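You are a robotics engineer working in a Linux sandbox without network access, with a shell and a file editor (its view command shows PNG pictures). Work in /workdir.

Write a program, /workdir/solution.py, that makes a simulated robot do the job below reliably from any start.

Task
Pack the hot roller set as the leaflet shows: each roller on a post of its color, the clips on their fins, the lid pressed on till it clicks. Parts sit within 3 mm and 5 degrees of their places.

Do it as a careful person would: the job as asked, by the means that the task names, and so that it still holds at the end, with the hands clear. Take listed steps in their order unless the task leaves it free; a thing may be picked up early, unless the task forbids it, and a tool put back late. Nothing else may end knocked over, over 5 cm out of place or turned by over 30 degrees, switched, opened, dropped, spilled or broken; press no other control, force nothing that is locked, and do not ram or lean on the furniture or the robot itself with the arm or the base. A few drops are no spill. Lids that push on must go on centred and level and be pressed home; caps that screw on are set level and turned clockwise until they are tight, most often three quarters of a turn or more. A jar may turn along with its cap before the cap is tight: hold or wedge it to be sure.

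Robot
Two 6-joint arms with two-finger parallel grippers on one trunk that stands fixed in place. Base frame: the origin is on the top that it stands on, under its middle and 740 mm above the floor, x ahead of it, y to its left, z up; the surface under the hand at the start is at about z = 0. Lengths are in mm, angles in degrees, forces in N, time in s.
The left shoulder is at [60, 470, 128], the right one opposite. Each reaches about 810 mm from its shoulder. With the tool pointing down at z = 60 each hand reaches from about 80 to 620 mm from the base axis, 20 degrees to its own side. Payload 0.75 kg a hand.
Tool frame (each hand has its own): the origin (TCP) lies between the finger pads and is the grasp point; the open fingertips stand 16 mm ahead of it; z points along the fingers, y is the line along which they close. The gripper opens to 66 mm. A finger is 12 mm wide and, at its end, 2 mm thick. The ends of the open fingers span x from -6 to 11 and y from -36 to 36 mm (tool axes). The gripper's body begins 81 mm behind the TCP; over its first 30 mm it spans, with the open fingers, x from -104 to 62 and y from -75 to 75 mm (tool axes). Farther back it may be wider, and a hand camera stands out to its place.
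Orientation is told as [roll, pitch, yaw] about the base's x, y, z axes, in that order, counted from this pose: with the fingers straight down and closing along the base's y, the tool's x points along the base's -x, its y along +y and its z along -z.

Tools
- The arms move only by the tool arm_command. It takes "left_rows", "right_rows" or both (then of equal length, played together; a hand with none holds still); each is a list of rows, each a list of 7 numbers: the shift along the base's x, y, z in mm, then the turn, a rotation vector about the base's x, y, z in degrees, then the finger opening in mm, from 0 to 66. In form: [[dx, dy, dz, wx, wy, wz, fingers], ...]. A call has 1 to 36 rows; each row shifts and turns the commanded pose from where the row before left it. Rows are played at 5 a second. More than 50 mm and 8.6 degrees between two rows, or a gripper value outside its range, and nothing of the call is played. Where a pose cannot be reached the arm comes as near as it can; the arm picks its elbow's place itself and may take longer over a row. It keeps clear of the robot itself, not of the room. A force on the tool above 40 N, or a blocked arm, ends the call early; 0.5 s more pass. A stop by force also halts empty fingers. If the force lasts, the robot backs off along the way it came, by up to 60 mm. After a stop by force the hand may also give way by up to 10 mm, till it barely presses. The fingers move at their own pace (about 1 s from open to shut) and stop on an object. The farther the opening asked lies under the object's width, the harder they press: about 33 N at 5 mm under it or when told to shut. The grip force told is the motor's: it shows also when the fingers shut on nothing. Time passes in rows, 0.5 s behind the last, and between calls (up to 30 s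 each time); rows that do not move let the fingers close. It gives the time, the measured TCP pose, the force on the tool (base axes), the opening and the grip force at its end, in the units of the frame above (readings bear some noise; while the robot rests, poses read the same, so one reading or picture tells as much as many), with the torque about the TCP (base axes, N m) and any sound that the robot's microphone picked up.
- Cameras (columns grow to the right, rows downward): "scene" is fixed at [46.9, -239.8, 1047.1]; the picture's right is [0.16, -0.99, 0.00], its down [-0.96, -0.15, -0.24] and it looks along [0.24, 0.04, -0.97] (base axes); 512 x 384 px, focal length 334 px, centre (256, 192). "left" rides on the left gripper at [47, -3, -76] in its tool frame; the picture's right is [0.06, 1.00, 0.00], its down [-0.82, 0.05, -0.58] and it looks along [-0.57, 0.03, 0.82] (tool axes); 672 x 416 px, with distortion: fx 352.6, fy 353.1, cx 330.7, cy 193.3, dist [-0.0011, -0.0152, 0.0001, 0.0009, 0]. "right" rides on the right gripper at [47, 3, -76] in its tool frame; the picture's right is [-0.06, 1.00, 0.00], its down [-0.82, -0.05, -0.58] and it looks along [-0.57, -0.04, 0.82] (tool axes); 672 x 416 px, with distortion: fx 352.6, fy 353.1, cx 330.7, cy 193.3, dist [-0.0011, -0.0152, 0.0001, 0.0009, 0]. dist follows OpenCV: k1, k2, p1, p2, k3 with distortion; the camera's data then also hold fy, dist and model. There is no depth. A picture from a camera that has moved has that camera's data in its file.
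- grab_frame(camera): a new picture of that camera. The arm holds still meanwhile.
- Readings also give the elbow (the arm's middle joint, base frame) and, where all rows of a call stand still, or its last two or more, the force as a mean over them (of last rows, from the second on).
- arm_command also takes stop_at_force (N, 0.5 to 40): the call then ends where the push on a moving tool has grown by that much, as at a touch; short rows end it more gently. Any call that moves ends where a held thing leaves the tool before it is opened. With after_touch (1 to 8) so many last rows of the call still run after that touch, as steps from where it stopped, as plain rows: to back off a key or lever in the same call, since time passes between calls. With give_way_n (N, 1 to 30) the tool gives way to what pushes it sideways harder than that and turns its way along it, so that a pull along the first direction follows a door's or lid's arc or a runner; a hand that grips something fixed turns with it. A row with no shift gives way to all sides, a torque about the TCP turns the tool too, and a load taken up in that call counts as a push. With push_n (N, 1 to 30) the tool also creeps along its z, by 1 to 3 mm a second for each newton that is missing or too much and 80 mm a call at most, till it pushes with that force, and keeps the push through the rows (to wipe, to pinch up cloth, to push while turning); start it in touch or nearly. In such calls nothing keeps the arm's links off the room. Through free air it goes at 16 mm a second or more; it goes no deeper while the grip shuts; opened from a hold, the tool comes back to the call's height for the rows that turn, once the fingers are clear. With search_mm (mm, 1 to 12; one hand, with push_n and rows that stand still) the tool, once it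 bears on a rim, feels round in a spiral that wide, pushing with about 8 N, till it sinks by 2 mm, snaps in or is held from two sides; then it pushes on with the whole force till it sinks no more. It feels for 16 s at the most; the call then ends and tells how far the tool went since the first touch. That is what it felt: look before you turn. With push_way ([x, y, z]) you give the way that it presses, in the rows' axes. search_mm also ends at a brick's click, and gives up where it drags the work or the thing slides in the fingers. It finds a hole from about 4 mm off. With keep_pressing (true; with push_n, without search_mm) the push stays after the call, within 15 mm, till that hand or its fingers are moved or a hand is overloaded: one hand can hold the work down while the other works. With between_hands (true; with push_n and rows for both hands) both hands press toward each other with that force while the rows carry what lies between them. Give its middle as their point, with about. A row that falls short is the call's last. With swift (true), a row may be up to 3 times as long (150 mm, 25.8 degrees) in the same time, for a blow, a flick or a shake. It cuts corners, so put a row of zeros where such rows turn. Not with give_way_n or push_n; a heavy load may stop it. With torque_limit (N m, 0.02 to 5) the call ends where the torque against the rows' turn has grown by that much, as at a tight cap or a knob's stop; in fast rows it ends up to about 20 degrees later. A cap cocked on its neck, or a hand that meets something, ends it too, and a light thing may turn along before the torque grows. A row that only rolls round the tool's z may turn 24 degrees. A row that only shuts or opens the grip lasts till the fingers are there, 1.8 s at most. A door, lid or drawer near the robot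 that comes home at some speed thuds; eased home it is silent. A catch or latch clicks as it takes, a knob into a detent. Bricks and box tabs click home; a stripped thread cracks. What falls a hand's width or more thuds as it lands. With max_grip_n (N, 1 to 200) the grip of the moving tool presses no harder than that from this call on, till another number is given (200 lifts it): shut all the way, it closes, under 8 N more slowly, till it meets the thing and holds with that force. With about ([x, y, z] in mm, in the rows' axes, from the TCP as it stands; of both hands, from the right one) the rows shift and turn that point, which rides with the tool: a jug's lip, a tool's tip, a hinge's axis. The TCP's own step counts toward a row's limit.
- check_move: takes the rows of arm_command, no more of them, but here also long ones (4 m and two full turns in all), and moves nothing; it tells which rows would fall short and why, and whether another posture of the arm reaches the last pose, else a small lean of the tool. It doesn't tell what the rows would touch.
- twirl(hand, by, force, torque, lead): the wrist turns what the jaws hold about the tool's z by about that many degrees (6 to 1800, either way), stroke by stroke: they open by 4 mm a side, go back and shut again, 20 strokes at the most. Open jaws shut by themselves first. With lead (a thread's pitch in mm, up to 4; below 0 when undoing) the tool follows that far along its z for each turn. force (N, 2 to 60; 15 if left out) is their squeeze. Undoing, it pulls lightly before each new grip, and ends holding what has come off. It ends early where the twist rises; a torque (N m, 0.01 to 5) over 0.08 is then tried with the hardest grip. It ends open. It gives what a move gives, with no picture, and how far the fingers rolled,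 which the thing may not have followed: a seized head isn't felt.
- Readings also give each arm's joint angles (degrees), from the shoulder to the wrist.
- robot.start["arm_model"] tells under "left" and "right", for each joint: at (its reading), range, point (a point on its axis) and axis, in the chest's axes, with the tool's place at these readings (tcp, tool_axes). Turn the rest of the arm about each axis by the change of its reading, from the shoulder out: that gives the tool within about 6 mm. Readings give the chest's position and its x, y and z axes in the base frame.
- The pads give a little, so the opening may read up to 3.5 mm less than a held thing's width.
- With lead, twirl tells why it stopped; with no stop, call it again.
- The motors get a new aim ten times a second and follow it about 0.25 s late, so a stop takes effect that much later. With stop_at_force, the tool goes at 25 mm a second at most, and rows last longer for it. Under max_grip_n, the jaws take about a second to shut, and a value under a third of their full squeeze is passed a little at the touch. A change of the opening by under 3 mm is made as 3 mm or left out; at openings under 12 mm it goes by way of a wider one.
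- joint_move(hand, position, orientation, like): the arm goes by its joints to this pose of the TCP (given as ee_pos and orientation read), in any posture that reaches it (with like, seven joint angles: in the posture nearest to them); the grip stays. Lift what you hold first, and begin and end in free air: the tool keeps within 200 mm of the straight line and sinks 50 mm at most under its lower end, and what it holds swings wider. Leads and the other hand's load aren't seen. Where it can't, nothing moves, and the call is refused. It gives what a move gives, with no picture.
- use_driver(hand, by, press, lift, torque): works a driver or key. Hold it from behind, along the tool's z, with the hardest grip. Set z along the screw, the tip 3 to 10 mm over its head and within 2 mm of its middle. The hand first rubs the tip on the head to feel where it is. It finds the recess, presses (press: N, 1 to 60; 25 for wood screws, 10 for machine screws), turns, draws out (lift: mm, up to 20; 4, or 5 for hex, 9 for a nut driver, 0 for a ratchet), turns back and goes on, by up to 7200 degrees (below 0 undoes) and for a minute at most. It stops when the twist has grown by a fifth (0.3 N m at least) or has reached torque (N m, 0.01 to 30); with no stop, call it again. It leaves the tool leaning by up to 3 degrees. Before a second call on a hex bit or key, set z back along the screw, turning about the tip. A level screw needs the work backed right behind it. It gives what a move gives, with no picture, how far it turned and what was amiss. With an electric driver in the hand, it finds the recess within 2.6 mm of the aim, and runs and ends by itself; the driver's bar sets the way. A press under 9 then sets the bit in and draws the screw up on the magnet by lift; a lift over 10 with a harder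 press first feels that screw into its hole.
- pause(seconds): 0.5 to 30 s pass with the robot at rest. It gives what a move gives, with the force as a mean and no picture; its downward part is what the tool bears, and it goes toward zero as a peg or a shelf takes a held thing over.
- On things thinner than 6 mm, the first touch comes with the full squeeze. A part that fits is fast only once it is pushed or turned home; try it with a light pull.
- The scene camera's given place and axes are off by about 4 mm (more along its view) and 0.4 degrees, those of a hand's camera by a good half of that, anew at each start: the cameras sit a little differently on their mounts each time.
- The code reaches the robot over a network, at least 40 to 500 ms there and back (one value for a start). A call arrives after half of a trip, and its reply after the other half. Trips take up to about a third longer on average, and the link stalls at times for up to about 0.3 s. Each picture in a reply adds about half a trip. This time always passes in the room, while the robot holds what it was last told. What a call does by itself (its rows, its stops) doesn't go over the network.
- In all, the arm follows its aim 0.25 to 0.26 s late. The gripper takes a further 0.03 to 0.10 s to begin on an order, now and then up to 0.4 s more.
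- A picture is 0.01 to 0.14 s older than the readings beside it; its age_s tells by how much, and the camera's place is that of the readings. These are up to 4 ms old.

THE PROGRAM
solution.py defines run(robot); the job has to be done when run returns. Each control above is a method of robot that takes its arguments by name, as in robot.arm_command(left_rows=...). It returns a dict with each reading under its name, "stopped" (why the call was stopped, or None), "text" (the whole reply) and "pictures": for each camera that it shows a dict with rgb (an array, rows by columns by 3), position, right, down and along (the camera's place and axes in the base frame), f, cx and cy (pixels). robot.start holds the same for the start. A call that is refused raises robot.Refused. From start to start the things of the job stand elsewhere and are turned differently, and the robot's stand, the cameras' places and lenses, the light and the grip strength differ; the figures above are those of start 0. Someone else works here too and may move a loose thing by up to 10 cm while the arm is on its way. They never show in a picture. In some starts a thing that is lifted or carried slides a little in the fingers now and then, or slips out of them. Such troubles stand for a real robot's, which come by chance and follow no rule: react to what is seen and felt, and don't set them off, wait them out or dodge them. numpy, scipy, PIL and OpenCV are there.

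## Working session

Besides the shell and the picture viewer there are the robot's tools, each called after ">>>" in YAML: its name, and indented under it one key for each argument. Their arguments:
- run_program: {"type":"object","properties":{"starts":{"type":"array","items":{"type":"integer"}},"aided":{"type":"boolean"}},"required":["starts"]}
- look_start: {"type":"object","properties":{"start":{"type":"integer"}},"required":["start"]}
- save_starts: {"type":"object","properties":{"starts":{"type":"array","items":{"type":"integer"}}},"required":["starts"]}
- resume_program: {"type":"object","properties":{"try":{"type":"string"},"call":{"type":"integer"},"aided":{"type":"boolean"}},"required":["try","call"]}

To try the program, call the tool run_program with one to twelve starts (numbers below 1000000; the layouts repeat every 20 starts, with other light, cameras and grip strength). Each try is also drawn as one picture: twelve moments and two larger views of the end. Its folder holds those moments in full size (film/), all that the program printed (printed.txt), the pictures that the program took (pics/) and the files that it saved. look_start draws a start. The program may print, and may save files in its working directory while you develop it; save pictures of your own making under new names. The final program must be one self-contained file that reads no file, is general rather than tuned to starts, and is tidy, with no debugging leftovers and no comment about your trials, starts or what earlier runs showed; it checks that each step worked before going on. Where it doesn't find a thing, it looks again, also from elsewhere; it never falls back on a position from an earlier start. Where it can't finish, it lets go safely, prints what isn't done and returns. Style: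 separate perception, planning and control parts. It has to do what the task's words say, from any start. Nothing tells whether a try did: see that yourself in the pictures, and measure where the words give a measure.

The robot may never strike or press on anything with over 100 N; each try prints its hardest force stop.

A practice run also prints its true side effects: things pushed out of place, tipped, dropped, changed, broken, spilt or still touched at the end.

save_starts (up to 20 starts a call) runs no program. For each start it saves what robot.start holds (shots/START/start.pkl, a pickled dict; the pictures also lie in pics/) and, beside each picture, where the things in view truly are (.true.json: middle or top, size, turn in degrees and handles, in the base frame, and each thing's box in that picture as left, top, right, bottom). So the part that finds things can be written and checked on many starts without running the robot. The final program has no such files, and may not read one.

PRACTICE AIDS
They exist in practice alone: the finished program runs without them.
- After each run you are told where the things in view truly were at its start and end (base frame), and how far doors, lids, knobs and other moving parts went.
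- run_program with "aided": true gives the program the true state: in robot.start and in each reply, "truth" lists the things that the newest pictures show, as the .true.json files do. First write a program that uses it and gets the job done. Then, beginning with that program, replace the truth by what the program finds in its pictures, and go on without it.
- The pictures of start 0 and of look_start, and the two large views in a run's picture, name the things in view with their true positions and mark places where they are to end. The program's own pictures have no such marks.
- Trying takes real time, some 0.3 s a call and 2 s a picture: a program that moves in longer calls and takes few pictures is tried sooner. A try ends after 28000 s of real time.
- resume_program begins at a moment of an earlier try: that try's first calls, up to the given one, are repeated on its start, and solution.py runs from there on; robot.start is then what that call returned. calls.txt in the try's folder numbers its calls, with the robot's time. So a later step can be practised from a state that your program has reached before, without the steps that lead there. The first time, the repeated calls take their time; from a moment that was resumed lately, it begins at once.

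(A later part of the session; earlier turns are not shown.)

```bash
cd /workdir && cat src/10_geometry.py src/20_models.py
```

```text
"""Pack the hot roller set: rollers on their posts, clips on their fins, lid on top.

The file has five parts: geometry, models, perception, planning and control; the job at its end
puts them together. Lengths are in mm and angles in degrees; a pose is a 4 x 4 matrix.
"""
from copy import copy
from dataclasses import dataclass
from functools import lru_cache
from itertools import product

import cv2
import numpy as np
from scipy.optimize import least_squares
from scipy.spatial import ConvexHull
from scipy.spatial.transform import Rotation

# ==================================================================================================
# Geometry
# ==================================================================================================

UP = np.array([0.0, 0.0, 1.0])
POINTING_DOWN = np.diag([-1.0, 1.0, -1.0])


def turn(vector):
    """The rotation matrix of a rotation vector."""
    return cv2.Rodrigues(np.radians(np.asarray(vector, float)))[0]


def turn_of(matrix):
    """The rotation vector of a rotation matrix."""
    return Rotation.from_matrix(matrix[:3, :3]).as_rotvec(degrees=True)


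def about_x(angle):
    return turn([angle, 0, 0])


def about_y(angle):
    return turn([0, angle, 0])


def about_z(angle):
    return turn([0, 0, angle])


def pose(rotation=np.eye(3), place=(0, 0, 0)):
    matrix = np.eye(4)
    matrix[:3, :3], matrix[:3, 3] = rotation, place
    return matrix


def inverse(frame):
    return pose(frame[:3, :3].T, -frame[:3, :3].T @ frame[:3, 3])


def apply(frame, points):
    return np.asarray(points, float) @ frame[:3, :3].T + frame[:3, 3]


def shifted(frame, shift):
    return pose(frame[:3, :3], frame[:3, 3] + shift)


def raised(frame, height):
    return shifted(frame, height * UP)


def nudged(frame, step, pivot):
    """The frame turned about the pivot by step[:3] and shifted by step[3:]."""
    rotation = turn(step[:3])
    return pose(rotation, pivot + step[3:] - rotation @ pivot) @ frame


def levelled(frame, height):
    """The frame set upright at this height."""
    return pose(about_z(heading(frame[:3, 0])), [*frame[:2, 3], height])


def between(first, last, share):
    """The pose that lies this share of the straight way from the first to the last."""
    rotation = turn(share * turn_of(last[:3, :3] @ first[:3, :3].T)) @ first[:3, :3]
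    return pose(rotation, first[:3, 3] + share * (last[:3, 3] - first[:3, 3]))


def length(vector):
    return float(np.linalg.norm(vector))


def unit(vector):
    return np.asarray(vector, float) / length(vector)


def wrap(angle):
    return (angle + 180) % 360 - 180


def heading(vector):
    return float(np.degrees(np.arctan2(vector[1], vector[0])))


def angle_between(first, second):
    return float(np.degrees(np.arccos(np.clip(unit(first) @ unit(second), -1, 1))))


def turn_onto(first, second):
    """The shortest rotation that takes the first direction to the second."""
    axis = np.cross(first, second)
    return turn(unit(axis) * angle_between(first, second)) if length(axis) > 1e-9 else np.eye(3)


def tool_axes(bearing, lean):
    """A hand that points down, leaning by so much toward the bearing, its camera behind it."""
    return about_z(bearing) @ about_y(-lean) @ POINTING_DOWN


def circle(radius, x=0.0, y=0.0, corners=32):
    angles = np.linspace(0, 2 * np.pi, corners, endpoint=False)
    return np.column_stack([x + radius * np.cos(angles), y + radius * np.sin(angles)])


def rectangle(size_x, size_y, x=0.0, y=0.0, rounding=0.0):
    signs = np.array([[1, 1], [-1, 1], [-1, -1], [1, -1]])
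    middles = [x, y] + signs * [size_x / 2 - rounding, size_y / 2 - rounding]
    if not rounding:
        return middles
    ring = circle(rounding, corners=16)
    return np.vstack([middle + ring[np.arange(4 * k, 4 * k + 5) % 16] for k, middle in enumerate(middles)])


def prism(outline, *heights):
    return np.vstack([np.column_stack([outline, np.full(len(outline), z)]) for z in heights])


class Solid:
    """A convex piece of a thing, and the name of its look."""

    def __init__(self, look, *points):
        self.look, self.points = look, np.vstack(points).astype(float)
        hull = ConvexHull(self.points)
        self.planes, self.triangles = np.unique(hull.equations.round(5), axis=0), self.points[hull.simplices]
        self.middle = (self.points.min(0) + self.points.max(0)) / 2
        self.radius = np.linalg.norm(self.points - self.middle, axis=1).max()

    def depths(self, origin, rays):
        """How far each ray runs before it enters the solid."""
        depth = np.full(len(rays), np.inf)
        offset = self.middle - origin
        near = np.flatnonzero(offset @ offset - (rays @ offset) ** 2 < self.radius ** 2)
        if len(near):
            slope = rays[near] @ self.planes[:, :3].T + 1e-12
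            crossing = -(self.planes[:, :3] @ origin + self.planes[:, 3]) / slope
            enter = np.where(slope < 0, crossing, -np.inf).max(1)
            leave = np.where(slope > 0, crossing, np.inf).min(1)
            depth[near] = np.where((0 < enter) & (enter < leave), enter, np.inf)
        return depth

    def skin(self, spacing):
        """Points all over its surface."""
        points = [self.points]
        for triangle in self.triangles:
            count = int(np.linalg.norm(triangle - np.roll(triangle, 1, 0), axis=1).max() / spacing) + 1
            first, second = np.triu_indices(count + 1)
            points.append(np.column_stack([first, second - first, count - second]) / count @ triangle)
        points = np.vstack(points)
        return points[np.unique((points / spacing).round(), axis=0, return_index=True)[1]]

    def distances(self, points):
        """A lower bound on each point's distance from the solid; negative inside it."""
        return (points @ self.planes[:, :3].T + self.planes[:, 3]).max(1)


# ==================================================================================================
# Models: the parts of the set, and the robot
# ==================================================================================================

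BOARD_TOP = 9.4
BOARD_SIZE = (320.0, 780.0)
DECK_HEIGHT = 42.0                    # above the case's foot; the case's frame lies on the deck
LEDGE_DEPTH = 7.5                     # the lid's rim rests so far under the deck
POST_HEIGHT = 45.0
FIN_HEIGHT = 17.0
BLOCK_HEIGHT = 7.3                    # of the blocks at the ends of the fins
ROLLER_HEIGHT = 64.5
LID_HEIGHT = 102.0
ROLLER_RADIUS = {"teal": 17.3, "purple": 14.3, "pink": 11.3}
POST_RADIUS = {"teal": 7.1, "purple": 5.5, "pink": 3.9}
POST_ROWS = {"teal": 45.0, "purple": -5.7, "pink": -50.2}
POST_COLUMNS = (70.3, 27.8, -14.7)
FIN_LINE = -70.2
FIN_PITCH = 48.5


@dataclass
class Hold:
    """Where the pads go on a shape, the line along which they close, and how much it is disliked."""
    point: tuple
    across: np.ndarray
    width: float
    cost: float = 0.0


@dataclass(eq=False)
class Shape:
    """What one kind of thing is made of. Its frame lies at its foot, with z up."""
    name: str
    colour: str
    solids: list
    holds: list = ()                  # the ways to take it
    rests: list = ()                  # the ways it can lie, upright first, each with the turn that repeats it

    def __post_init__(self):
        points = np.vstack([solid.points for solid in self.solids])
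        self.points = points[ConvexHull(points).vertices]
        self.middle = (points.min(0) + points.max(0)) / 2
        self.radius = np.linalg.norm(self.points - self.middle, axis=1).max()
        self.skin = np.vstack([solid.skin(max(4.0, solid.radius / 15)) for solid in self.solids])


@dataclass(eq=False)
class Thing:
    shape: Shape
    pose: np.ndarray

    @property
    def middle(self):
        return apply(self.pose, self.shape.middle)

    @property
    def tilt(self):
        return angle_between(self.pose[:3, 2], UP)

    @property
    def corners(self):
        return apply(self.pose, self.shape.points)

    @property
    def lowest(self):
        return self.corners[:, 2].min()

    @property
    def highest(self):
        return self.corners[:, 2].max()


def resting(shape, rotation, place):
    """The shape turned so, its middle above the place and its lowest point level with it."""
    thing = Thing(shape, pose(rotation))
    return Thing(shape, pose(rotation, place - np.r_[thing.middle[:2], thing.lowest]))


def case_shape():
    solids = [Solid("dark", prism(rectangle(165, 215, rounding=12.7), -DECK_HEIGHT, -LEDGE_DEPTH)),
              Solid("white", prism(rectangle(155, 205, rounding=11.3), -LEDGE_DEPTH, 0))]
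    for colour, x in POST_ROWS.items():
        for y in POST_COLUMNS:
            solids.append(Solid(colour, prism(circle(ROLLER_RADIUS[colour] + 1.6, x, y), 0, 0.2)))
            solids.append(Solid("steel", prism(circle(POST_RADIUS[colour], x, y, 16), 0, POST_HEIGHT - 4),
                                prism(circle(POST_RADIUS[colour] - 1.5, x, y, 16), POST_HEIGHT)))
    for k in (-1, 0, 1):
        solids.append(Solid("dark", prism(rectangle(37.3, 5.1, k * FIN_PITCH, FIN_LINE), 0, FIN_HEIGHT)))
    for k in (-1.5, -0.5, 0.5, 1.5):
        solids.append(Solid("dark", prism(rectangle(6.5, 21.5, k * FIN_PITCH, FIN_LINE), 0, BLOCK_HEIGHT)))
    return Shape("case", "white", solids)


def roller_shape(colour):
    radius, top = ROLLER_RADIUS[colour], ROLLER_HEIGHT

    def disc(size, *heights):
        return prism(circle(size, corners=24), *heights)

    solids = [Solid("white", disc(radius, 0, 3.5)), Solid(colour, disc(radius - 1.4, 3.5, top - 6.6)),
              Solid("white", disc(radius, top - 6.6, top - 1.6), disc(radius - 2, top - 0.3)),
              Solid(colour, disc(0.584 * radius, top - 0.3, top))]
    holds = [Hold((0, 0, ROLLER_HEIGHT - 11), about_z(yaw)[:, 1], 2 * radius) for yaw in range(0, 360, 15)]
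    holds += [Hold((0, 0, z), np.array([0, side, 0]), 2 * radius, 6) for z in (32, 12) for side in (-1, 1)]
    return Shape(f"{colour} roller", colour, solids, holds, [(np.eye(3), 1), (about_y(90), 360), (about_x(180), 1)])


def clip_shape():
    """Its slot runs along x."""
    leg = [(4.2, 0), (9.1, 0), (11.2, 10.2), (9, 20), (4.2, 20)]
    wing = [(2.2, 23), (5.5, 23), (10.8, 37.2), (8.1, 37.7)]
    solids = [Solid("orange", prism(rectangle(38, 18), 20, 23))]
    for section, half in ((leg, 19), (wing, 10.8)):
        solids += [Solid("orange", [(x, side * y, z) for y, z in section for x in (-half, half)]) for side in (-1, 1)]
    holds = []
    for side in (-1, 1):
        holds += [Hold((0, 0, z), np.array([0, side, 0]), 22, cost) for z, cost in ((31, 0), (15, 0.5))]
        holds += [Hold((0, 0, z), np.array([side, 0, 0]), 38, cost) for z, cost in ((25, 0), (15, 0.5))]
    return Shape("clip", "orange", solids, holds,
                 [(np.eye(3), 180), (about_x(90), 360), (about_y(90), 360), (about_x(180), 180)])


def lid_shape():
    """Its long sides run along y, as the case's do."""
    shell = Solid("lilac", prism(rectangle(163.5, 212.5, rounding=11.5), 0),
                  prism(rectangle(161.5, 210.5, rounding=11.5), 80.7), prism(rectangle(157.5, 206.5, rounding=9.5), 83))
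    handle = Solid("dark", prism(rectangle(15.2, 68, rounding=2), 83, LID_HEIGHT - 2),
                   prism(rectangle(12.2, 65, rounding=2), LID_HEIGHT))
    return Shape("lid", "lilac", [shell, handle],
                 [Hold((0, 0, LID_HEIGHT - 3), np.array([side, 0, 0]), 15) for side in (-1, 1)], [(np.eye(3), 180)])


@lru_cache(maxsize=None)
def fingers_shape(opening):
    """The two fingers, in the tool's frame."""
    layers = [(16.5, -1.5, 10.5, 2), (0, -6, 14, 8), (-45, -24, 28, 26), (-56, -26, 31, 29), (-72, -22, 24, 29)]
    return Shape("fingers", "dark", [Solid("dark", [(x, side * (opening / 2 + y), z) for z, back, front, thick in layers
                                                    for x in (back, front) for y in (0, thick)]) for side in (-1, 1)])


@lru_cache(maxsize=None)
def hand_shape(opening):
    """The fingers, the rail, the housings and the camera, in the tool's frame."""
    body = [Solid("dark", prism(rectangle(size_x, size_y, x), near, far)) for size_x, size_y, x, near, far in
            ((52, 154, 0, -70, -100), (66, 64, 0, -100, -200), (76, 60, -67, -81, -135), (34, 44, 52, -70, -92))]
    return Shape("hand", "dark", fingers_shape(opening).solids + body)


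def bench_shape():
    """The board, and the room behind it that the leaflet may take up. Its frame lies under the case."""
    leaflet = Solid("ground", prism(rectangle(200, 580, 279), 0), prism(rectangle(105, 580, 326), 270))
    return Shape("bench", "ground", [Solid("ground", prism(rectangle(*BOARD_SIZE), 0, BOARD_TOP)), leaflet])


CASE, CLIP, LID, BENCH = case_shape(), clip_shape(), lid_shape(), bench_shape()
ROLLERS = {colour: roller_shape(colour) for colour in ROLLER_RADIUS}
PARTS = [*ROLLERS.values(), CLIP]
ARM_BASE = Shape("base", "dark", [Solid("dark", prism(circle(radius, corners=16), 0, top))
                                  for radius, top in ((106, 12), (72, 84), (56, 170))])


@dataclass(eq=False)
class Slot:
    """A place in the case, and what goes there."""
    name: str
    shape: Shape
    place: tuple
    ledges: tuple                     # how far above its place that thing can catch on something
    force: float                      # the push that seats it


SLOTS = [Slot(f"{colour} roller {k + 1}", ROLLERS[colour], (x, y, 0), (POST_HEIGHT,), 6)
         for colour, x in POST_ROWS.items() for k, y in enumerate(POST_COLUMNS)]
SLOTS += [Slot(f"clip {k + 1}", CLIP, (x * FIN_PITCH, FIN_LINE, 0), (FIN_HEIGHT, BLOCK_HEIGHT), 15)
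          for k, x in enumerate((0, 1, -1))]
LID_SLOT = Slot("lid", LID, (0, 0, -LEDGE_DEPTH), (LEDGE_DEPTH,), 26)

FULL_OPENING = 66.0
PAD = np.array([3.0, 0.0, 5.0])       # the middle of the finger pads, in the tool's frame
CAMERA = np.array([47.0, 0.0, -76.0])
SIGHT = unit([-0.38, 0.0, 0.92])      # the camera's line of sight just clear of the fingertips
CLOSE_SIGHT = unit([-0.3, 0.0, 0.95])  # and the one nearest to the tool's axis that is still well in the picture


class Kinematics:
    """One arm's chain. The joints are waist, shoulder, elbow, forearm roll, wrist pitch and roll."""

    LOW = np.array([-170, -85, 22, -150, 10, -165])
    HIGH = np.array([170, 78, 156, 150, 120, 165])

    def __init__(self, model, chest):
        shoulder, elbow, wrist = (np.array(model["point"][k]) for k in (1, 3, 5))
        self.shoulder = shoulder + chest
        self.upper_arm, self.forearm = length(elbow - shoulder), length(wrist - elbow)
        self.hand = length(model["tcp"] - wrist)

    def forward(self, joints):
        axes = about_z(joints[0]) @ about_y(joints[1])
        place = self.shoulder + self.upper_arm * axes[:, 2]
        axes = axes @ about_y(joints[2])
        place = place + self.forearm * axes[:, 2]
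        axes = axes @ about_z(joints[3]) @ about_y(joints[4]) @ about_z(joints[5])
        return pose(axes, place + self.hand * axes[:, 2])

    def joints(self, tools):
        """The joints, elbow up, for one pose of the tool or many; out of reach, the arm is stretched."""
        x, y, z, place = np.moveaxis(tools[..., :3, :], -1, 0)
        way, first, second = place - self.hand * z - self.shoulder, self.upper_arm, self.forearm
        elbow = np.arccos(np.clip(((way ** 2).sum(-1) - first ** 2 - second ** 2) / (2 * first * second), -1, 1))
        shoulder = (np.arctan2(np.hypot(way[..., 0], way[..., 1]), way[..., 2])
                    - np.arctan2(second * np.sin(elbow), first + second * np.cos(elbow)))
        waist, pitch = np.arctan2(way[..., 1], way[..., 0]), shoulder + elbow
        side = np.stack([-np.sin(waist), np.cos(waist), np.zeros_like(waist)], -1)
        fore = np.stack([np.sin(pitch) * np.cos(waist), np.sin(pitch) * np.sin(waist), np.cos(pitch)], -1)
        roll = np.arctan2((z * side).sum(-1), (z * np.cross(side, fore)).sum(-1))
        bend = np.arccos(np.clip((z * fore).sum(-1), -1, 1))
        twist = np.arctan2((y * fore).sum(-1), -(x * fore).sum(-1))
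        return np.degrees(np.stack([waist, shoulder, elbow, roll, bend, twist], -1))

    def strain(self, tools):
        """How awkward each pose is for the arm; infinite where it is out of reach."""
        joints = self.joints(tools)
        _, _, elbow, roll, bend, twist = np.moveaxis(joints, -1, 0)
        cost = ((np.maximum(45 - elbow, 0) / 14) ** 2 + (np.maximum(elbow - 135, 0) / 20) ** 2 + (roll / 35) ** 2
                + (np.maximum(30 - bend, 0) / 15) ** 2 + (twist / 80) ** 2)
        return np.where(((self.LOW < joints) & (joints < self.HIGH)).all(-1), cost, np.inf)
```

```bash
cd /workdir && cat src/30_perception.py
```

```text
# ==================================================================================================
# Perception
# ==================================================================================================

PALETTE = {"teal": (40, 135, 120), "purple": (105, 62, 140), "pink": (205, 95, 125),
           "orange": (160, 80, 25), "white": (215, 205, 195), "dark": (55, 52, 50),
           "steel": (160, 150, 140), "lilac": (135, 112, 108), "ground": (185, 160, 125)}
LOOKS = list(PALETTE)
HUES = {"teal": (165, 26, 0.14), "purple": (54, 26, 0.17), "pink": (-5, 21, 0.27), "orange": (-60, 16, 0.58)}


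def contrast(inside, outside):
    """The mix of red, green and blue that falls from one look to the other, and little at a shadow."""
    first, second = np.array(PALETTE[inside], float), np.array(PALETTE[outside], float)
    pair = {inside, outside}
    if inside == outside or pair in ({"steel", "white"}, {"steel", "ground"}):
        return np.zeros(3)
    if "dark" in pair or pair == {"lilac", "white"}:
        return unit(first - second)
    if inside in HUES and outside not in HUES:
        return unit(first - unit(second) * (first @ unit(second)))
    if outside in HUES and inside not in HUES:
        return unit(unit(first) * (second @ unit(first)) - second)
    return unit(unit(first) - unit(second))


CONTRASTS = np.array([[contrast(inside, outside) for outside in LOOKS] for inside in LOOKS])


class View:
    """A picture, the pose of its camera, and which of its pixels the robot hides."""

    def __init__(self, picture, balance=(1, 1, 1)):
        self.rgb = cv2.GaussianBlur(picture["rgb"] * np.array(balance, np.float32), (0, 0), 0.8)
        self.size = np.array(self.rgb.shape[1::-1])
        self.matrix = np.array([[picture["f"], 0, picture["cx"]],
                                [0, picture.get("fy", picture["f"]), picture["cy"]], [0, 0, 1]])
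        self.distortion = np.array(picture.get("dist", np.zeros(5)), float)
        axes = np.column_stack([picture["right"], picture["down"], picture["along"]])
        self.camera = pose(Rotation.from_matrix(axes).as_matrix(), picture["position"])
        self.hidden = np.zeros(self.rgb.shape[:2], bool)
        self.colours = self.sort_colours()

    def sort_colours(self):
        logs = np.log(self.rgb / np.array(PALETTE["white"], np.float32) + 0.03)
        red, blue = logs[..., 0] - logs[..., 1], logs[..., 2] - (logs[..., 0] + logs[..., 1]) / 2
        hue, strength = np.degrees(np.arctan2(blue, red)), np.hypot(red, blue)
        lit = self.rgb.max(2) > 22
        return {name: lit & (abs(wrap(hue - middle)) < spread) & (strength > least)
                for name, (middle, spread, least) in HUES.items()}

    def unmasked(self):
        view = copy(self)
        view.hidden = np.zeros_like(self.hidden)
        return view

    @property
    def place(self):
        return self.camera[:3, 3]

    def ahead(self, points):
        return (points - self.place) @ self.camera[:3, 2]

    def project(self, points):
        seen = (np.asarray(points, float) - self.place) @ self.camera[:3, :3]
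        depth = np.maximum(seen[..., 2], 1.0)
        x, y = np.clip(seen[..., 0] / depth, -20, 20), np.clip(seen[..., 1] / depth, -20, 20)
        k1, k2, p1, p2, k3 = self.distortion
        square = np.minimum(x * x + y * y, 2.0)
        gain = 1 + square * (k1 + square * (k2 + square * k3))
        bent = np.stack([x * gain + 2 * p1 * x * y + p2 * (square + 2 * x * x),
                         y * gain + 2 * p2 * x * y + p1 * (square + 2 * y * y)], -1)
        return bent * np.diag(self.matrix)[:2] + self.matrix[:2, 2]

    def rays(self, pixels):
        flat = cv2.undistortPoints(np.array(pixels, float).reshape(-1, 1, 2), self.matrix, self.distortion)
        rays = np.column_stack([flat.reshape(-1, 2), np.ones(len(flat))]) @ self.camera[:3, :3].T
        return rays / np.linalg.norm(rays, axis=1, keepdims=True)

    def at_height(self, pixels, height):
        rays = self.rays(pixels)
        return self.place + rays * ((height - self.place[2]) / np.minimum(rays[:, 2], -1e-3))[:, None]

    def shows(self, pixels, border=4):
        """Which of these pixels lie in the picture and are not hidden by the robot."""
        inside = ((pixels > border) & (pixels < self.size - 1 - border)).all(-1)
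        columns, rows = np.moveaxis(np.clip(pixels, 0, self.size - 1).astype(int), -1, 0)
        return inside & ~self.hidden[rows, columns]

    def sample(self, image, pixels):
        pixels = pixels.astype(np.float32)
        return cv2.remap(image.astype(np.float32, copy=False), pixels[..., 0], pixels[..., 1], cv2.INTER_LINEAR)


def trace(view, pixels, things):
    """The solid that each pixel shows (None for the ground), and how far away it is."""
    rays = view.rays(pixels)
    nearest, met = np.full(len(rays), np.inf), np.full(len(rays), None)
    for thing in things:
        origin, local = apply(inverse(thing.pose), view.place), rays @ thing.pose[:3, :3]
        for solid in thing.shape.solids:
            depth = solid.depths(origin, local)
            nearer = depth < nearest
            nearest[nearer], met[nearer] = depth[nearer], solid
    return met, nearest


def outline(view, thing, spacing=3.0):
    """Points along the outlines of the thing's solids, their outward normals, and their solids."""
    points, normals, solids = [np.zeros((0, 3))], [np.zeros((0, 2))], []
    for solid in thing.shape.solids:
        corners = apply(thing.pose, solid.points)
        if view.ahead(corners).max() < 15:
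            continue
        pixels = view.project(corners)
        first = cv2.convexHull(pixels.astype(np.float32), returnPoints=False).ravel()
        second = np.roll(first, -1)
        sides = pixels[second] - pixels[first]
        lengths = np.linalg.norm(sides, axis=1) + 1e-9
        ends = np.r_[0, np.cumsum(lengths)]
        along = np.arange(spacing / 2, ends[-1], max(spacing, ends[-1] / 600))
        side = np.searchsorted(ends, along) - 1
        share = ((along - ends[side]) / lengths[side])[:, None]
        depths = view.ahead(corners)[:, None]
        near, far = (1 - share) / depths[first[side]], share / depths[second[side]]
        valid = (np.minimum(depths[first[side]], depths[second[side]]) > 15).ravel()
        points.append(((near * corners[first[side]] + far * corners[second[side]]) / (near + far))[valid])
        normals.append((sides[side, ::-1] * [1, -1] / lengths[side, None])[valid])
        solids += [solid] * int(valid.sum())
    return np.vstack(points), np.vstack(normals), np.array(solids, object)


def find_edges(view, things, others, reach):
    """Seek the things' outlines in the picture, up to reach pixels from where they should be.

    Gives the outline points that ought to show, their normals, and how far out each edge was
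    found (nan where there is none).
    """
    points, normals, solids = (np.concatenate(part) for part in zip(*(outline(view, t) for t in things)))
    pixels = view.project(points)
    keep = view.shows(pixels)
    points, normals, solids, pixels = points[keep], normals[keep], solids[keep], pixels[keep]
    if not keep.any():
        return points, normals, np.zeros(0)
    inner, inner_depth = trace(view, pixels - 0.7 * normals, things + others)
    outer, outer_depth = trace(view, pixels + 1.5 * normals, things + others)
    depth = np.linalg.norm(points - view.place, axis=1)
    mix = CONTRASTS[[LOOKS.index(solid.look) for solid in solids],
                    [LOOKS.index(solid.look if solid else "ground") for solid in outer]]
    keep = (inner == solids) & (inner_depth > depth - 40) & (outer_depth > depth - 6) & mix.any(1)
    points, normals, pixels, mix = points[keep], normals[keep], pixels[keep], mix[keep]
    if not keep.any():
        return points, normals, np.zeros(0)
    steps = np.arange(-reach - 1, reach + 1.01, 0.5)
    profile = np.einsum("nsc,nc->ns", view.sample(view.rgb, pixels[:, None] + steps[:, None] * normals[:, None]), mix)
    fall, steps = profile[:, :-2] - profile[:, 2:], steps[1:-1]
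    best = (fall * np.exp(-0.5 * (steps / reach) ** 2))[:, 1:-1].argmax(1) + 1
    before, peak, after = (fall[np.arange(len(best)), best + k] for k in (-1, 0, 1))
    offsets = steps[best] + np.clip(0.25 * (before - after) / np.minimum(before - 2 * peak + after, -1e-6), -0.5, 0.5)
    found = (peak > 0.5 + 0.01 * abs(profile).max(1)) & (best > 1) & (best < len(steps) - 2)
    return points, normals, np.where(found, offsets, np.nan)


@dataclass
class Fit:
    motion: np.ndarray          # takes the things from where they were thought to be to where they are
    edges: int                  # how many outline points lie on an edge
    share: float                # their share of those that ought to show
    information: np.ndarray     # of a small turn about the first thing's middle, and a shift


def fit_outlines(views, things, others, spread, axes=np.eye(3), reaches=(8, 6, 4, 3, 2, 2)):
    """Move the things, as one body, till their outlines lie on the pictures' edges.

    spread tells how far they may be turned about and shifted along the axes.
    """
    pivot, step = things[0].middle, np.zeros(6)
    both = np.kron(np.eye(2), axes)
    prior = both @ np.diag(1 / np.array(spread, float) ** 2) @ both.T
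    for reach in reaches:
        moved = [Thing(thing.shape, nudged(thing.pose, step, pivot)) for thing in things]
        slopes, offsets = [], []
        for view in views:
            points, normals, found = find_edges(view, moved, others, reach)
            pixels, centre = view.project(points), moved[0].middle
            slopes.append(np.column_stack(
                [((view.project(apply(nudged(np.eye(4), small, centre), points)) - pixels) * normals).sum(1) / 0.01
                 for small in 0.01 * np.eye(6)]))
            offsets.append(found)
        slopes, offsets = np.vstack(slopes), np.concatenate(offsets)
        expected, slopes, offsets = len(offsets), slopes[~np.isnan(offsets)], offsets[~np.isnan(offsets)]
        change, scale = np.zeros(6), max(reach / 4, 0.6)
        for width in (2 * scale, scale, scale):
            weights = 0.5 / (1 + ((offsets - slopes @ change) / width) ** 2) / max(scale, 1)
            information = slopes.T @ (slopes * weights[:, None])
            change = np.linalg.solve(information + prior, slopes.T @ (weights * offsets) - prior @ step)
        step = step + change
    edges = int((abs(offsets - slopes @ change) < 1.2).sum())
    return Fit(nudged(np.eye(4), step, pivot), edges, edges / max(expected, 1), information)


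def search_case(view):
    """The case's pose by its pattern of coloured discs, and how much of the pattern was seen."""
    cell, half = 2.5, 44
    xs, ys = np.arange(40, 640, cell), np.arange(-450, 450, cell)
    deck = BOARD_TOP + DECK_HEIGHT
    pixels = view.project(np.stack([*np.meshgrid(xs, ys, indexing="ij"), np.full((len(xs), len(ys)), deck)], -1))
    maps = np.dstack([view.sample(view.colours[colour] & ~view.hidden, pixels) for colour in POST_ROWS])
    best = (0.0, None)
    for yaw in range(0, 360, 4):
        pattern = np.zeros((2 * half + 1, 2 * half + 1, 3), np.float32)
        cv2.circle(pattern, (half, half), half, (-0.5, -0.5, -0.5), -1)
        for k, (colour, x) in enumerate(POST_ROWS.items()):
            radius = (ROLLER_RADIUS[colour] + 1.7) / cell
            for y in POST_COLUMNS:
                row, column, _ = about_z(yaw) @ [x, y - POST_COLUMNS[1], 0] / cell + half
                cv2.circle(pattern, (round(column), round(row)), round(radius),
                           tuple(np.where(np.arange(3) == k, (16 / cell / radius) ** 2, -0.5)), -1)
        _, score, _, (column, row) = cv2.minMaxLoc(cv2.matchTemplate(maps, pattern, cv2.TM_CCORR))
        if score > best[0]:
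            middle = pose(about_z(yaw), [xs[row + half], ys[column + half], deck])
            best = (score, middle @ pose(place=[0, -POST_COLUMNS[1], 0]))
    return best[1], best[0] / (9 * np.pi * (16 / cell) ** 2)


def white_balance(view, case):
    """The gains that give the case's deck its proper white."""
    deck = ~grown(~paint(view, [case], "white") | view.hidden, 4)
    gains = np.array(PALETTE["white"]) / np.median(view.rgb[deck], axis=0)
    return gains / gains.mean()


def search_lid(view, in_bounds):
    """The poses that the lid may have, by dark bars like its handle; the likeliest first."""
    cell, half = 2.5, 24
    xs, ys = np.arange(20, 660, cell), np.arange(-500, 720, cell)
    level = BOARD_TOP + LID_HEIGHT - 8
    pixels = view.project(np.stack([*np.meshgrid(xs, ys, indexing="ij"), np.full((len(xs), len(ys)), level)], -1))
    shown = view.shows(pixels)
    light = np.log(view.sample(view.rgb.mean(2), pixels) + 10)
    dark = np.where(shown, np.clip(np.median(light[shown]) - light, 0, 0.8), 0.3).astype(np.float32)
    scores, yaws = [], np.arange(0, 180, 6)
    for yaw in yaws:
        bar, rim = (cv2.fillConvexPoly(np.zeros((2 * half + 1, 2 * half + 1), np.float32), np.round(
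            (rectangle(*size) @ about_z(yaw)[:2, :2].T / cell + half)[:, ::-1]).astype(np.int32), 1)
            for size in ((14, 68), (50, 108)))
        scores.append(cv2.matchTemplate(dark, bar / bar.sum() - (rim - bar) / (rim - bar).sum(), cv2.TM_CCORR))
    best, which, poses = np.max(scores, 0), np.argmax(scores, 0), []
    for _ in range(4):
        _, score, _, (column, row) = cv2.minMaxLoc(best)
        place = np.array([xs[row + half], ys[column + half], BOARD_TOP])
        if score > 0.2 and in_bounds(place):
            poses.append(pose(about_z(yaws[which[row, column]]), place))
        cv2.circle(best, (column, row), half, 0, -1)
    return poses


def align_colours(view, things, reach=45):
    """The small turn of the things about the camera that lays their colours best on the picture's."""
    score = np.zeros((2 * reach + 1, 2 * reach + 1), np.float32)
    for colour in HUES:
        painted = paint(view, things, colour)
        if painted.any():
            seen = np.where(view.hidden, 0.3, view.colours[colour]).astype(np.float32)
            score += cv2.matchTemplate(np.pad(seen, reach, constant_values=0.3), painted.astype(np.float32),
                                       cv2.TM_CCORR)
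    shift = np.array(cv2.minMaxLoc(cv2.GaussianBlur(score, (0, 0), 2))[3]) - reach
    pixel = np.clip(view.project(things[0].middle), 0, view.size)
    rotation = turn_onto(*view.rays([pixel, pixel + shift]))
    return pose(rotation, view.place - rotation @ view.place)


def paint(view, things, look=None):
    """The pixels that show the things, or only those of their solids that have this look."""
    canvas = np.zeros(view.hidden.shape, np.uint8)
    for thing in sorted(things, key=lambda thing: (thing.shape is not CASE, -length(thing.middle - view.place))):
        level = apply(inverse(thing.pose), view.place)[2]
        for solid in sorted(thing.shape.solids, key=lambda solid: -abs(solid.points[:, 2] - level).min()):
            corners = apply(thing.pose, solid.points)
            if view.ahead(corners).max() > 15:
                hull = cv2.convexHull(np.round(view.project(corners) * 8).astype(np.int32))
                cv2.fillConvexPoly(canvas, hull, int(look in (None, solid.look)), shift=3)
    return canvas > 0


def grown(mask, by):
    return cv2.dilate(mask.astype(np.uint8), np.ones((2 * by + 1, 2 * by + 1), np.uint8)) > 0


def evidence(view, colour, known):
    """For each pixel: 1 where it has the colour, -1 where it has none, 0 where it cannot tell."""
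    coloured = np.any(list(view.colours.values()), axis=0)
    votes = np.where(view.colours[colour], 1, np.where(coloured, -0.3, -1)).astype(np.float32)
    in_front = [thing for thing in known if thing.shape is not CASE]
    votes[view.hidden | grown(paint(view, known, colour), 4) | paint(view, in_front, "white")] = 0
    return votes


def support(views, votes, thing):
    """The votes for the thing, the pixels that could vote, and about how many it covers in all."""
    total = np.zeros(3)
    for view, own in zip(views, votes):
        painted, corners = paint(view, [thing], thing.shape.colour), thing.corners
        if painted.any():
            pixels = view.project(corners).astype(np.float32)
            inside = max(paint(view, [thing]).sum(), 1) / cv2.contourArea(cv2.convexHull(pixels))
            total += own[painted].sum(), np.count_nonzero(own[painted]), painted.sum() / min(inside / 0.8, 1)
    return total


def lay_on_blob(view, votes, thing, reach):
    """The thing moved along the ground, by up to reach pixels, to where it gets most votes."""
    painted = paint(view, [thing], thing.shape.colour).astype(np.uint8)
    left, top, width, height = cv2.boundingRect(painted)
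    if not width:
        return thing
    around = np.pad(votes, reach)[top:top + height + 2 * reach, left:left + width + 2 * reach]
    score = cv2.matchTemplate(around, painted[top:top + height, left:left + width].astype(np.float32), cv2.TM_CCORR)
    shift = np.array(cv2.minMaxLoc(cv2.GaussianBlur(score, (0, 0), 1))[3]) - reach
    place = view.at_height([view.project(thing.middle) + shift], thing.middle[2])[0]
    return Thing(thing.shape, shifted(thing.pose, place - thing.middle))


def explain_blob(views, votes, k, pixel, shape, ground):
    """The way of lying that fits best with a blob of the k-th view, and how well it fits (up to 1)."""
    best, view = (-np.inf, 0.0, None), views[k]
    for rest, period in shape.rests:
        for yaw in range(0, period, 15):
            thing, floor = resting(shape, about_z(yaw) @ rest, np.zeros(3)), BOARD_TOP
            for _ in range(2):
                floor = ground(view.at_height([pixel], floor + thing.middle[2])[0])
            place = view.at_height([pixel], floor + thing.middle[2])[0]
            thing = Thing(shape, shifted(thing.pose, place - thing.middle))
            reach = int(0.7 * shape.radius * view.matrix[0, 0] / length(place - view.place))
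            thing = lay_on_blob(view, votes[k], lay_on_blob(view, votes[k], thing, reach), reach // 3)
            score, voters, _ = support(views, votes, thing)
            score -= 0.1 * voters * (thing.tilt > 45)
            if score > best[0]:
                best = (score, score / max(voters, 1), thing)
        if best[1] > 0.78:
            break
    return best[2], best[1]


def find_parts(views, shape, known, ground, in_bounds):
    """The parts of this shape that the views show besides the known things, each with its fit."""
    found, spent = [], [np.zeros_like(view.hidden) for view in views]
    for _ in range(8):
        votes = [evidence(view, shape.colour, known + [thing for thing, _ in found]) for view in views]
        blobs = []
        for k, view in enumerate(views):
            free = cv2.morphologyEx(((votes[k] > 0) & ~spent[k]).astype(np.uint8), cv2.MORPH_OPEN, np.ones((3, 3)))
            count, labels, stats, centres = cv2.connectedComponentsWithStats(free)
            for label in range(1, count):
                place = view.at_height([centres[label]], 35)[0]
                area = stats[label, 4] * (length(place - view.place) / view.matrix[0, 0]) ** 2
                if 70 < area < 9000 and stats[label, 4] > 25 and in_bounds(place):
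                    blobs.append((stats[label, 4], k, centres[label], labels, label))
        if not blobs:
            break
        _, k, pixel, labels, label = max(blobs, key=lambda blob: blob[0])
        thing, quality = explain_blob(views, votes, k, pixel, shape, ground)
        _, voters, whole = support(views, votes, thing)
        if quality > 0.4 and voters > 0.35 * whole:
            found.append((thing, quality))
        else:
            spent[k] |= labels == label
    return found


def slide_to_colour(view, held, fingers, known):
    """The held thing slid and turned between the pads to where it best covers its colour."""
    axes, pivot = fingers.pose[:3, :3], apply(fingers.pose, PAD)
    if held.shape is LID:
        look, light = "dark", view.rgb.max(2)
        votes = np.where(light < 0.3 * np.percentile(light, 85), 1, -1) * ~paint(view, [fingers])
    else:
        look, votes = held.shape.colour, evidence(view, held.shape.colour, known)

    def slid(x):
        return Thing(held.shape, nudged(held.pose, np.r_[axes @ [0, x[0], 0], axes @ [x[1], 0, x[2]]], pivot))

    @lru_cache(maxsize=None)
    def score(x):
        return votes[paint(view, [slid(x)], look)].sum() - 2 * length(x) ** 2

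    best = (0, 0, 0)
    for step in (6, 6, 6, 6, 3, 3, 3, 1.5, 1.5, 1.5):
        best = max(product(*((x, x - step, x + step) for x in best)), key=score)
    return slid(best)


def fit_held(view, held, fingers, known):
    """The held thing as the hand's camera shows it, and the share of its outline that was found."""
    view, axes, others = view.unmasked(), fingers.pose[:3, :3], known + [fingers]
    stayed = fit_outlines([view], [held], others, (0.3, 0.2, 0.5, 1, 1, 1), axes, (10, 8, 6, 4, 3, 2))
    start = slide_to_colour(view, held, fingers, known)
    slid = fit_outlines([view], [start], others, (0.5, 3, 1, 3, 1, 3), axes, (10, 8, 6, 4, 3, 2))
    thing, fit = (start, slid) if slid.edges > 1.15 * stayed.edges else (held, stayed)
    return Thing(thing.shape, fit.motion @ thing.pose), fit.share


class Calibration:
    """Turns an arm's readings into its true pose: joint offsets, sag, and how the camera sits."""

    SPREAD = np.array([2.0] * 6 + [0.5] * 2 + [0.25] * 3 + [1.7] * 3)

    def __init__(self, kinematics):
        self.kinematics, self.values = kinematics, np.zeros(len(self.SPREAD))

    def offsets(self, joints, values):
        upper, fore = np.sin(np.radians([joints[1], joints[1] + joints[2]]))
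        return values[:6] + [0, values[6] * (upper + 0.45 * fore), values[7] * fore, 0, 0, 0]

    def true_pose(self, read):
        joints = self.kinematics.joints(read)
        return self.kinematics.forward(joints + self.offsets(joints, self.values))

    def read_pose(self, true):
        joints = self.kinematics.joints(true)
        return self.kinematics.forward(joints - self.offsets(joints - self.values[:6], self.values))

    def camera(self, joints, mount, values=None):
        values = self.values if values is None else values
        tool = self.kinematics.forward(joints + self.offsets(joints, values))
        return tool @ mount @ pose(turn(values[8:11]), values[11:])


@dataclass
class Sighting:
    """The case as one hand's camera saw it."""
    calibration: Calibration
    joints: np.ndarray
    mount: np.ndarray
    case: np.ndarray            # in the camera's frame
    weight: np.ndarray          # turns an error of that pose into standard deviations


def sighting(calibration, joints, mount, view, case, fit):
    both = np.kron(np.eye(2), view.camera[:3, :3])
    covariance = np.linalg.inv(both.T @ fit.information @ both + 1e-4 * np.eye(6))
    covariance += np.diag([0.1, 0.1, 0.07, 0.25, 0.25, 0.4]) ** 2
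    return Sighting(calibration, joints, mount, inverse(view.camera) @ case,
                    np.linalg.cholesky(np.linalg.inv(covariance)).T)


def calibrate(sightings, case):
    """Set the arms' calibrations so that all sightings agree. Gives the case's pose and each misfit."""
    arms = list({id(seen.calibration): seen.calibration for seen in sightings}.values())
    count = len(Calibration.SPREAD)

    def placed(x):
        return pose(about_z(x[0]), x[1:4])

    def errors(x):
        rows = []
        for seen in sightings:
            values = x[4 + count * arms.index(seen.calibration):][:count]
            local = inverse(seen.calibration.camera(seen.joints, seen.mount, values)) @ placed(x)
            shift = apply(local, CASE.middle) - apply(seen.case, CASE.middle)
            rows.append(seen.weight @ np.r_[turn_of(local[:3, :3] @ seen.case[:3, :3].T), shift])
        return np.array(rows)

    def residuals(x):
        misfit = errors(x)
        misfit = misfit / (1 + (misfit ** 2).mean(1, keepdims=True) / 9) ** 0.25
        return np.r_[misfit.ravel(), x[4:] / np.tile(Calibration.SPREAD, len(arms)),
                     (x[3] - BOARD_TOP - DECK_HEIGHT) / 0.5]

    guess = np.concatenate([[heading(case[:3, 0])], case[:3, 3]] + [arm.values for arm in arms])
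    x = least_squares(residuals, guess, max_nfev=30).x
    for k, arm in enumerate(arms):
        arm.values = x[4 + count * k:][:count]
    return placed(x), np.sqrt((errors(x) ** 2).mean(1))
```

```bash
cd /workdir && cat src/35_scene.py src/40_planning.py
```

```text
class Scene:
    """What is known of the things on the bench."""

    def __init__(self, shoulders, case):
        self.case, self.lid = Thing(CASE, case), None
        self.bench = Thing(BENCH, pose(place=[*case[:2, 3], 0]))
        self.bases = [Thing(ARM_BASE, pose(place=[*shoulder[:2], 0])) for shoulder in shoulders]
        self.loose, self.filled = [], []

    def seated(self, slot):
        return Thing(slot.shape, self.case.pose @ pose(place=slot.place))

    def packed(self, but=None):
        """The case and what is in it."""
        return [self.case] + [self.seated(slot) for slot in self.filled if slot is not but]

    def things(self, but=None):
        return [thing for thing in self.packed() + self.loose + self.bases + [self.lid] if thing and thing is not but]

    def ground(self, place):
        """The height of what lies under this place."""
        if CASE.solids[1].distances(apply(inverse(self.case.pose), [place]) * [1, 1, 0] - UP)[0] < 0:
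            return self.case.pose[2, 3]
        return BOARD_TOP * (abs(place - self.bench.pose[:3, 3])[:2] < np.array(BOARD_SIZE) / 2).all()

    def in_bounds(self, place):
        x, y, _ = place - self.bench.pose[:3, 3]
        return -350 < x < (185 if abs(y) < 280 else 240) and abs(y) < 560

    def spots(self, xs, ys):
        places = [self.bench.pose[:3, 3] + [x, y, 0] for x in xs for y in ys]
        return [place + self.ground(place) * UP for place in places]

    def shared_spots(self):
        """Places in front of the case that both hands reach."""
        return self.spots((-130, -195), np.arange(-100, 101, 25) - self.bench.pose[1, 3])

    def spare_spots(self):
        return self.spots((-110, -50, 10, 70), range(-330, -150, 40))

    def update(self, views):
        """Note the loose parts that the views show, and forget those that are gone."""
        for shape in PARTS:
            old = [thing for thing in self.loose if thing.shape is shape]
            rest = [thing for thing in self.loose if thing.shape is not shape]
            found = find_parts(views, shape, self.packed() + rest, self.ground, self.in_bounds)
            new = [thing for thing, _ in sorted(found, key=lambda each: -each[1])]
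            votes = [evidence(view, shape.colour, self.packed() + rest + new) for view in views]
            for thing in old:
                score, voters, whole = support(views, votes, thing)
                replaced = any(length(thing.middle - other.middle) < 25 for other in new)
                if not replaced and not (voters > 0.4 * whole and score < -0.4 * voters):
                    new.append(thing)
            self.loose = rest + new

    def refine(self, thing, views):
        """Fit a loose thing's pose to its outlines. Gives the share of them that was found."""
        tilt = 8 if thing.shape is CLIP else 0.3
        fit = fit_outlines(views, [thing], self.things(but=thing), (tilt, tilt, 10, 5, 5, 1.5))
        thing.pose = fit.motion @ thing.pose
        return fit.share

    def locate_case(self, view, others=()):
        """The case's pose as this view has it, or None. The scene follows a case that has been moved."""
        def guesses():
            yield self.case.pose
            yield levelled(align_colours(view, self.packed()) @ self.case.pose, self.case.pose[2, 3])
            yield search_case(view)[0]

        for guess in guesses():
            if guess is not None:
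                moved = [Thing(thing.shape, guess @ inverse(self.case.pose) @ thing.pose) for thing in self.packed()]
                fit = fit_outlines([view], moved, list(others), (0.1, 0.1, 1.5, 4, 4, 0.7), reaches=(12, 8, 6, 4, 3, 2, 2))
                if fit.share > 0.55 and fit.edges > 100:
                    self.case.pose = levelled(fit.motion @ guess, self.case.pose[2, 3])
                    return fit.motion @ guess
        return None

    def locate_lid(self, view):
        """Note where the lid stands, if the view shows it."""
        guesses = ([self.lid.pose] if self.lid else []) + search_lid(view, self.in_bounds)
        for guess in guesses:
            fit = fit_outlines([view], [Thing(LID, guess)], self.packed(), (0.3, 0.3, 6, 10, 10, 0.5),
                               reaches=(14, 10, 8, 6, 4, 3, 2))
            if fit.share > 0.62 and fit.edges > 130:
                self.lid = Thing(LID, fit.motion @ guess)
                return True
        return False

    def seat_fault(self, slot, views, case):
        """What is amiss with the thing in this slot, by these views and the case's pose in them; None if nothing."""
        moved = case @ inverse(self.case.pose)
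        others = [Thing(thing.shape, moved @ thing.pose) for thing in self.packed(but=slot)]
        seat = Thing(slot.shape, moved @ self.seated(slot).pose)
        starts = [Thing(slot.shape, raised(seat.pose, height)) for height in (0, 4, 9)]
        fits = [(fit_outlines(views, [start], others, (0.5, 0.5, 1, 0.5, 0.5, 2), reaches=(5, 4, 3, 2, 2)), start)
                for start in starts]
        fit, start = max(fits, key=lambda each: each[0].edges)
        found = Thing(slot.shape, fit.motion @ start.pose)
        if fit.share < 0.45:
            return "is not in its place"
        if length(found.middle - seat.middle) > 2.8 or found.tilt > 4.5:
            return "does not sit right"
        return None


# ==================================================================================================
# Planning
# ==================================================================================================

TRAVEL_HEIGHT = 138.0                 # of the lowest point of a hand and its load; clear of all that stands
PLACING_LEAN = 36.0                   # the most that a hand leans while it puts a thing in its place
DETOUR_COST = 7.0                     # of setting a thing down on its way, in the units of an arm's strain


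class Obstacles:
    """What a hand has to keep clear of."""

    def __init__(self, things, bench):
        self.cloud, self.bench = np.vstack([apply(thing.pose, thing.shape.skin) for thing in things]), bench
        self.rooms = {}

    def room(self, tool, opening):
        """How near the hand comes to the things, and how near to the bench."""
        key = (round(opening), *(tool[:3].round(2).ravel() + 0.0))
        if key not in self.rooms:
            hand = hand_shape(round(opening))
            cloud = apply(inverse(tool), self.cloud)
            cloud = cloud[((hand.points.min(0) - 20 < cloud) & (cloud < hand.points.max(0) + 20)).all(1)]
            corners = apply(inverse(self.bench.pose) @ tool, hand.points)
            self.rooms[key] = (min(solid.distances(cloud).min(initial=20) for solid in hand.solids),
                               min(corners[:, 2].min(), *(solid.distances(corners).min() for solid in BENCH.solids)))
        return self.rooms[key]

    def tightness(self, tool, width):
        """The cost of having the hand there, shut on a thing so wide."""
        beside, under = self.room(tool, width)
        return (max(14 - beside, 0) / 5) ** 2 + (max(6 - under, 0) / 3) ** 2 if beside > 3.5 and under > 1.5 else np.inf

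    def opening(self, tool, width):
        """How far the fingers may open there."""
        return width + 2 * float(np.clip(self.room(tool, width)[0] / 2, 2.5, 10))


@dataclass
class Transfer:
    """One pick and place."""
    cost: float
    arm: object
    thing: Thing
    grip: np.ndarray                  # the tool's pose in the thing's frame
    width: float
    goal: np.ndarray
    slot: Slot = None                 # None where the thing is only set down on its way


def leans(tools):
    return np.degrees(np.arccos(np.clip(-tools[..., 2, 2], -1, 1)))


def effort(arm, tools, lowest):
    """The cost of these tool poses, and of lifting from them a thing whose lowest point is so high."""
    above = tools.copy()
    above[..., 2, 3] += TRAVEL_HEIGHT - lowest
    return np.maximum(arm.kinematics.strain(tools), arm.kinematics.strain(above)) + (leans(tools) / 30) ** 2


def grips_on(thing):
    """The tool poses, in the thing's frame, that take it with the jaws about level, and their holds."""
    grips, holds = [], []
    up = thing.pose[2, :3]
    for hold in thing.shape.holds:
        if abs(up @ hold.across) < (0.2 if thing.shape in ROLLERS.values() else 0.5):
            down = unit(hold.across * (up @ hold.across) - up)
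            for lean in range(-45, 61, 5):
                axes = np.column_stack([np.cross(hold.across, down), hold.across, down]) @ about_y(-lean)
                for short in (0, 4, 7):
                    grips.append(pose(axes, hold.point - axes @ (PAD + short * UP)))
                    holds.append(Hold(hold.point, hold.across, hold.width, hold.cost + short / 3))
    return np.array(grips), holds


def plan_transfer(thing, goals, arms, obstacles, most_lean=90.0):
    """The easiest way for one hand to take the thing to one of the goals, or None."""
    grips, holds = grips_on(thing)
    if not holds or not goals:
        return None
    picks, places = thing.pose @ grips, np.array(goals)[:, None] @ grips
    costs = np.array([0.5 * effort(arm, picks, thing.lowest) + [hold.cost for hold in holds]
                      + effort(arm, places, Thing(thing.shape, goals[0]).lowest) for arm in arms])
    costs[:, leans(places) > most_lean] = np.inf
    best, enough = None, len(obstacles.rooms) + 120
    for index in np.argsort(costs, axis=None):
        a, g, k = np.unravel_index(index, costs.shape)
        cost, limit, width = costs[a, g, k], best.cost if best else np.inf, holds[k].width
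        if cost >= limit or (best and len(obstacles.rooms) > enough):
            break
        cost += obstacles.tightness(picks[k], width)
        if cost < limit:
            cost += obstacles.tightness(places[g, k], width)
        if cost < limit:
            best = Transfer(cost, arms[a], thing, grips[k], width, goals[g])
    return best


def plan_placing(arm, goals, obstacles):
    """Which of the goals the held thing is easiest put at, as it sits in the hand; None if none will do."""
    def cost(goal):
        tool = goal @ inverse(arm.load.pose)
        strain = effort(arm, tool, Thing(arm.load.shape, goal).lowest)
        if strain == np.inf:
            return strain
        return strain + obstacles.tightness(tool, arm.load_width) + length(turn_of(tool @ inverse(arm.tool))) / 30
    best = min(goals, key=cost, default=None)
    return best if goals and cost(best) < np.inf else None


def slot_goals(case, slot):
    """The poses in which a thing fills the slot."""
    step = 15 if slot.shape in ROLLERS.values() else 180
    return [case.pose @ pose(about_z(yaw), slot.place) for yaw in range(0, 360, step)]


def free_spots(thing, spots, others, count):
    """The spots nearest to the thing that have most room around them."""
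    def crowding(spot):
        gap = min(np.linalg.norm((apply(other.pose, other.shape.skin) - spot)[:, :2], axis=1).min() for other in others)
        return np.inf if gap < 42 else max(90 - gap, 0) + 0.05 * length(spot - thing.middle)
    ranked = sorted((crowding(spot), k) for k, spot in enumerate(spots))
    return [spots[k] for cost, k in ranked[:count] if cost < np.inf]


def resting_goals(shape, spots, rests):
    return [resting(shape, about_z(yaw) @ rest, spot).pose for spot in spots for rest in rests for yaw in range(0, 360, 30)]


def plan_step(thing, slot, scene, arms):
    """The next transfer that brings the thing nearer to its slot, or None.

    If no hand can well take it straight there, it is stood upright where both hands reach it; if
    that cannot be done either, it is first laid where and how it can be stood up.
    """
    others = [other for other in scene.things() if other is not thing]
    obstacles = Obstacles(others, scene.bench)
    upright, *lying = [rest for rest, _ in thing.shape.rests[:-1]] or [np.eye(3)]

    def detour(start, goals, penalty):
        transfer = plan_transfer(start, goals, arms, obstacles)
        if transfer:
            transfer.cost += penalty
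        return transfer

    direct = plan_transfer(thing, slot_goals(scene.case, slot), arms, obstacles, PLACING_LEAN)
    if direct:
        direct.slot = slot
    shared = scene.shared_spots()
    waiting = thing.tilt < 30 and min(length((spot - thing.middle)[:2]) for spot in shared) < 25
    if (direct and direct.cost < DETOUR_COST) or waiting or thing.shape is LID:
        return direct
    shared, spare = free_spots(thing, shared, others, 3), free_spots(thing, scene.spare_spots(), others, 5)
    if thing.tilt < 30:
        return cheapest(direct, detour(thing, resting_goals(thing.shape, shared, [upright]), DETOUR_COST))
    standing = resting_goals(thing.shape, shared + spare, [upright])
    stand_up = detour(thing, standing, DETOUR_COST)
    if stand_up:
        return stand_up
    handy = [goal for goal in resting_goals(thing.shape, spare[:1], lying) if detour(Thing(thing.shape, goal), standing, 0)]
    return detour(thing, handy, 3 * DETOUR_COST)


def cheapest(*transfers):
    return min(filter(None, transfers), key=lambda transfer: transfer.cost, default=None)


def lowest_point(tool, load=None):
    lowest = apply(tool, hand_shape(FULL_OPENING).points)[:, 2].min()
    return min(lowest, Thing(load.shape, tool @ load.pose).lowest) if load else lowest


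def lifted(tool, load=None, height=TRAVEL_HEIGHT):
    return raised(tool, max(height - lowest_point(tool, load), 0))


def plan_view(arm, point, distance, obstacles, swing=0, lean=10):
    """A tool pose whose camera looks at the point from about so far, or None.

    swing is the wished angle between the line of sight and the line from the shoulder.
    """
    radial = heading(point - arm.kinematics.shoulder)
    choices = [(s, l) for s in range(-90, 91, 15) for l in range(-30, 56, 5)]
    axes = [tool_axes(radial + s, l) for s, l in choices]
    tools = np.array([lifted(pose(each, point - each @ (CAMERA + distance * SIGHT))) for each in axes])
    costs = 0.5 * arm.kinematics.strain(tools) + [((s - swing) / 20) ** 2 + ((l - lean) / 10) ** 2 for s, l in choices]
    for k in np.argsort(costs):
        if costs[k] < np.inf and min(obstacles.room(tools[k], FULL_OPENING)) > 15:
            return tools[k]
    return None


def plan_close_view(axes, point, obstacles):
    """The nearest pose with these axes from which the hand's camera sees the point, well clear of everything."""
    for distance in range(170, 320, 10):
        tool = pose(axes, point - axes @ (CAMERA + distance * CLOSE_SIGHT))
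        if min(obstacles.room(raised(tool, -15), FULL_OPENING)) > 12:
            break
    return tool


def plan_hover(goal, load):
    """The tool's pose on the way to putting its load at the goal, from where the camera sees that place."""
    hover = raised(lifted(goal @ inverse(load.pose), load), 10)
    sight, camera = hover[:3, :3] @ CLOSE_SIGHT, apply(hover, CAMERA)
    aim = camera + sight * (goal[2, 3] - camera[2]) / min(sight[2], -0.6)
    return shifted(hover, (goal[:3, 3] - aim) * [1, 1, 0])


def plan_path(kinematics, start, goal, load):
    """Poses that lead up from the start, across at a safe height, and down to the goal."""
    first, last = lifted(start, load), lifted(goal, load)
    ends = kinematics.joints(np.array([first, last]))
    hump = min(length(last[:3, 3] - first[:3, 3]) / 12, 25)
    across = [lifted(kinematics.forward(ends[0] + share * (ends[1] - ends[0])), load,
                     TRAVEL_HEIGHT + hump * np.sin(np.pi * share)) for share in np.linspace(0, 1, 21)[1:-1]]
    return [first, *across, last, goal]


def pace(path, shift, spin):
    """Poses along the path, at most so many mm and degrees apart, starting and ending gently."""
    legs = [max(length(b[:3, 3] - a[:3, 3]) / shift, length(turn_of(b[:3, :3] @ a[:3, :3].T)) / spin, 1e-6)
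            for a, b in zip(path, path[1:])]
    ends, count = np.r_[0, np.cumsum(legs)], 1
    while True:
        steps = np.minimum(1, 0.4 * np.minimum(np.arange(count) + 1, 0.8 * (count - np.arange(count))))
        if steps.sum() >= ends[-1]:
            break
        count += 1
    marks = np.interp(np.cumsum(steps) * ends[-1] / steps.sum(), ends, np.arange(len(path)))
    return [between(path[k], path[k + 1], mark - k) for mark in marks for k in [min(int(mark), len(path) - 2)]]
```

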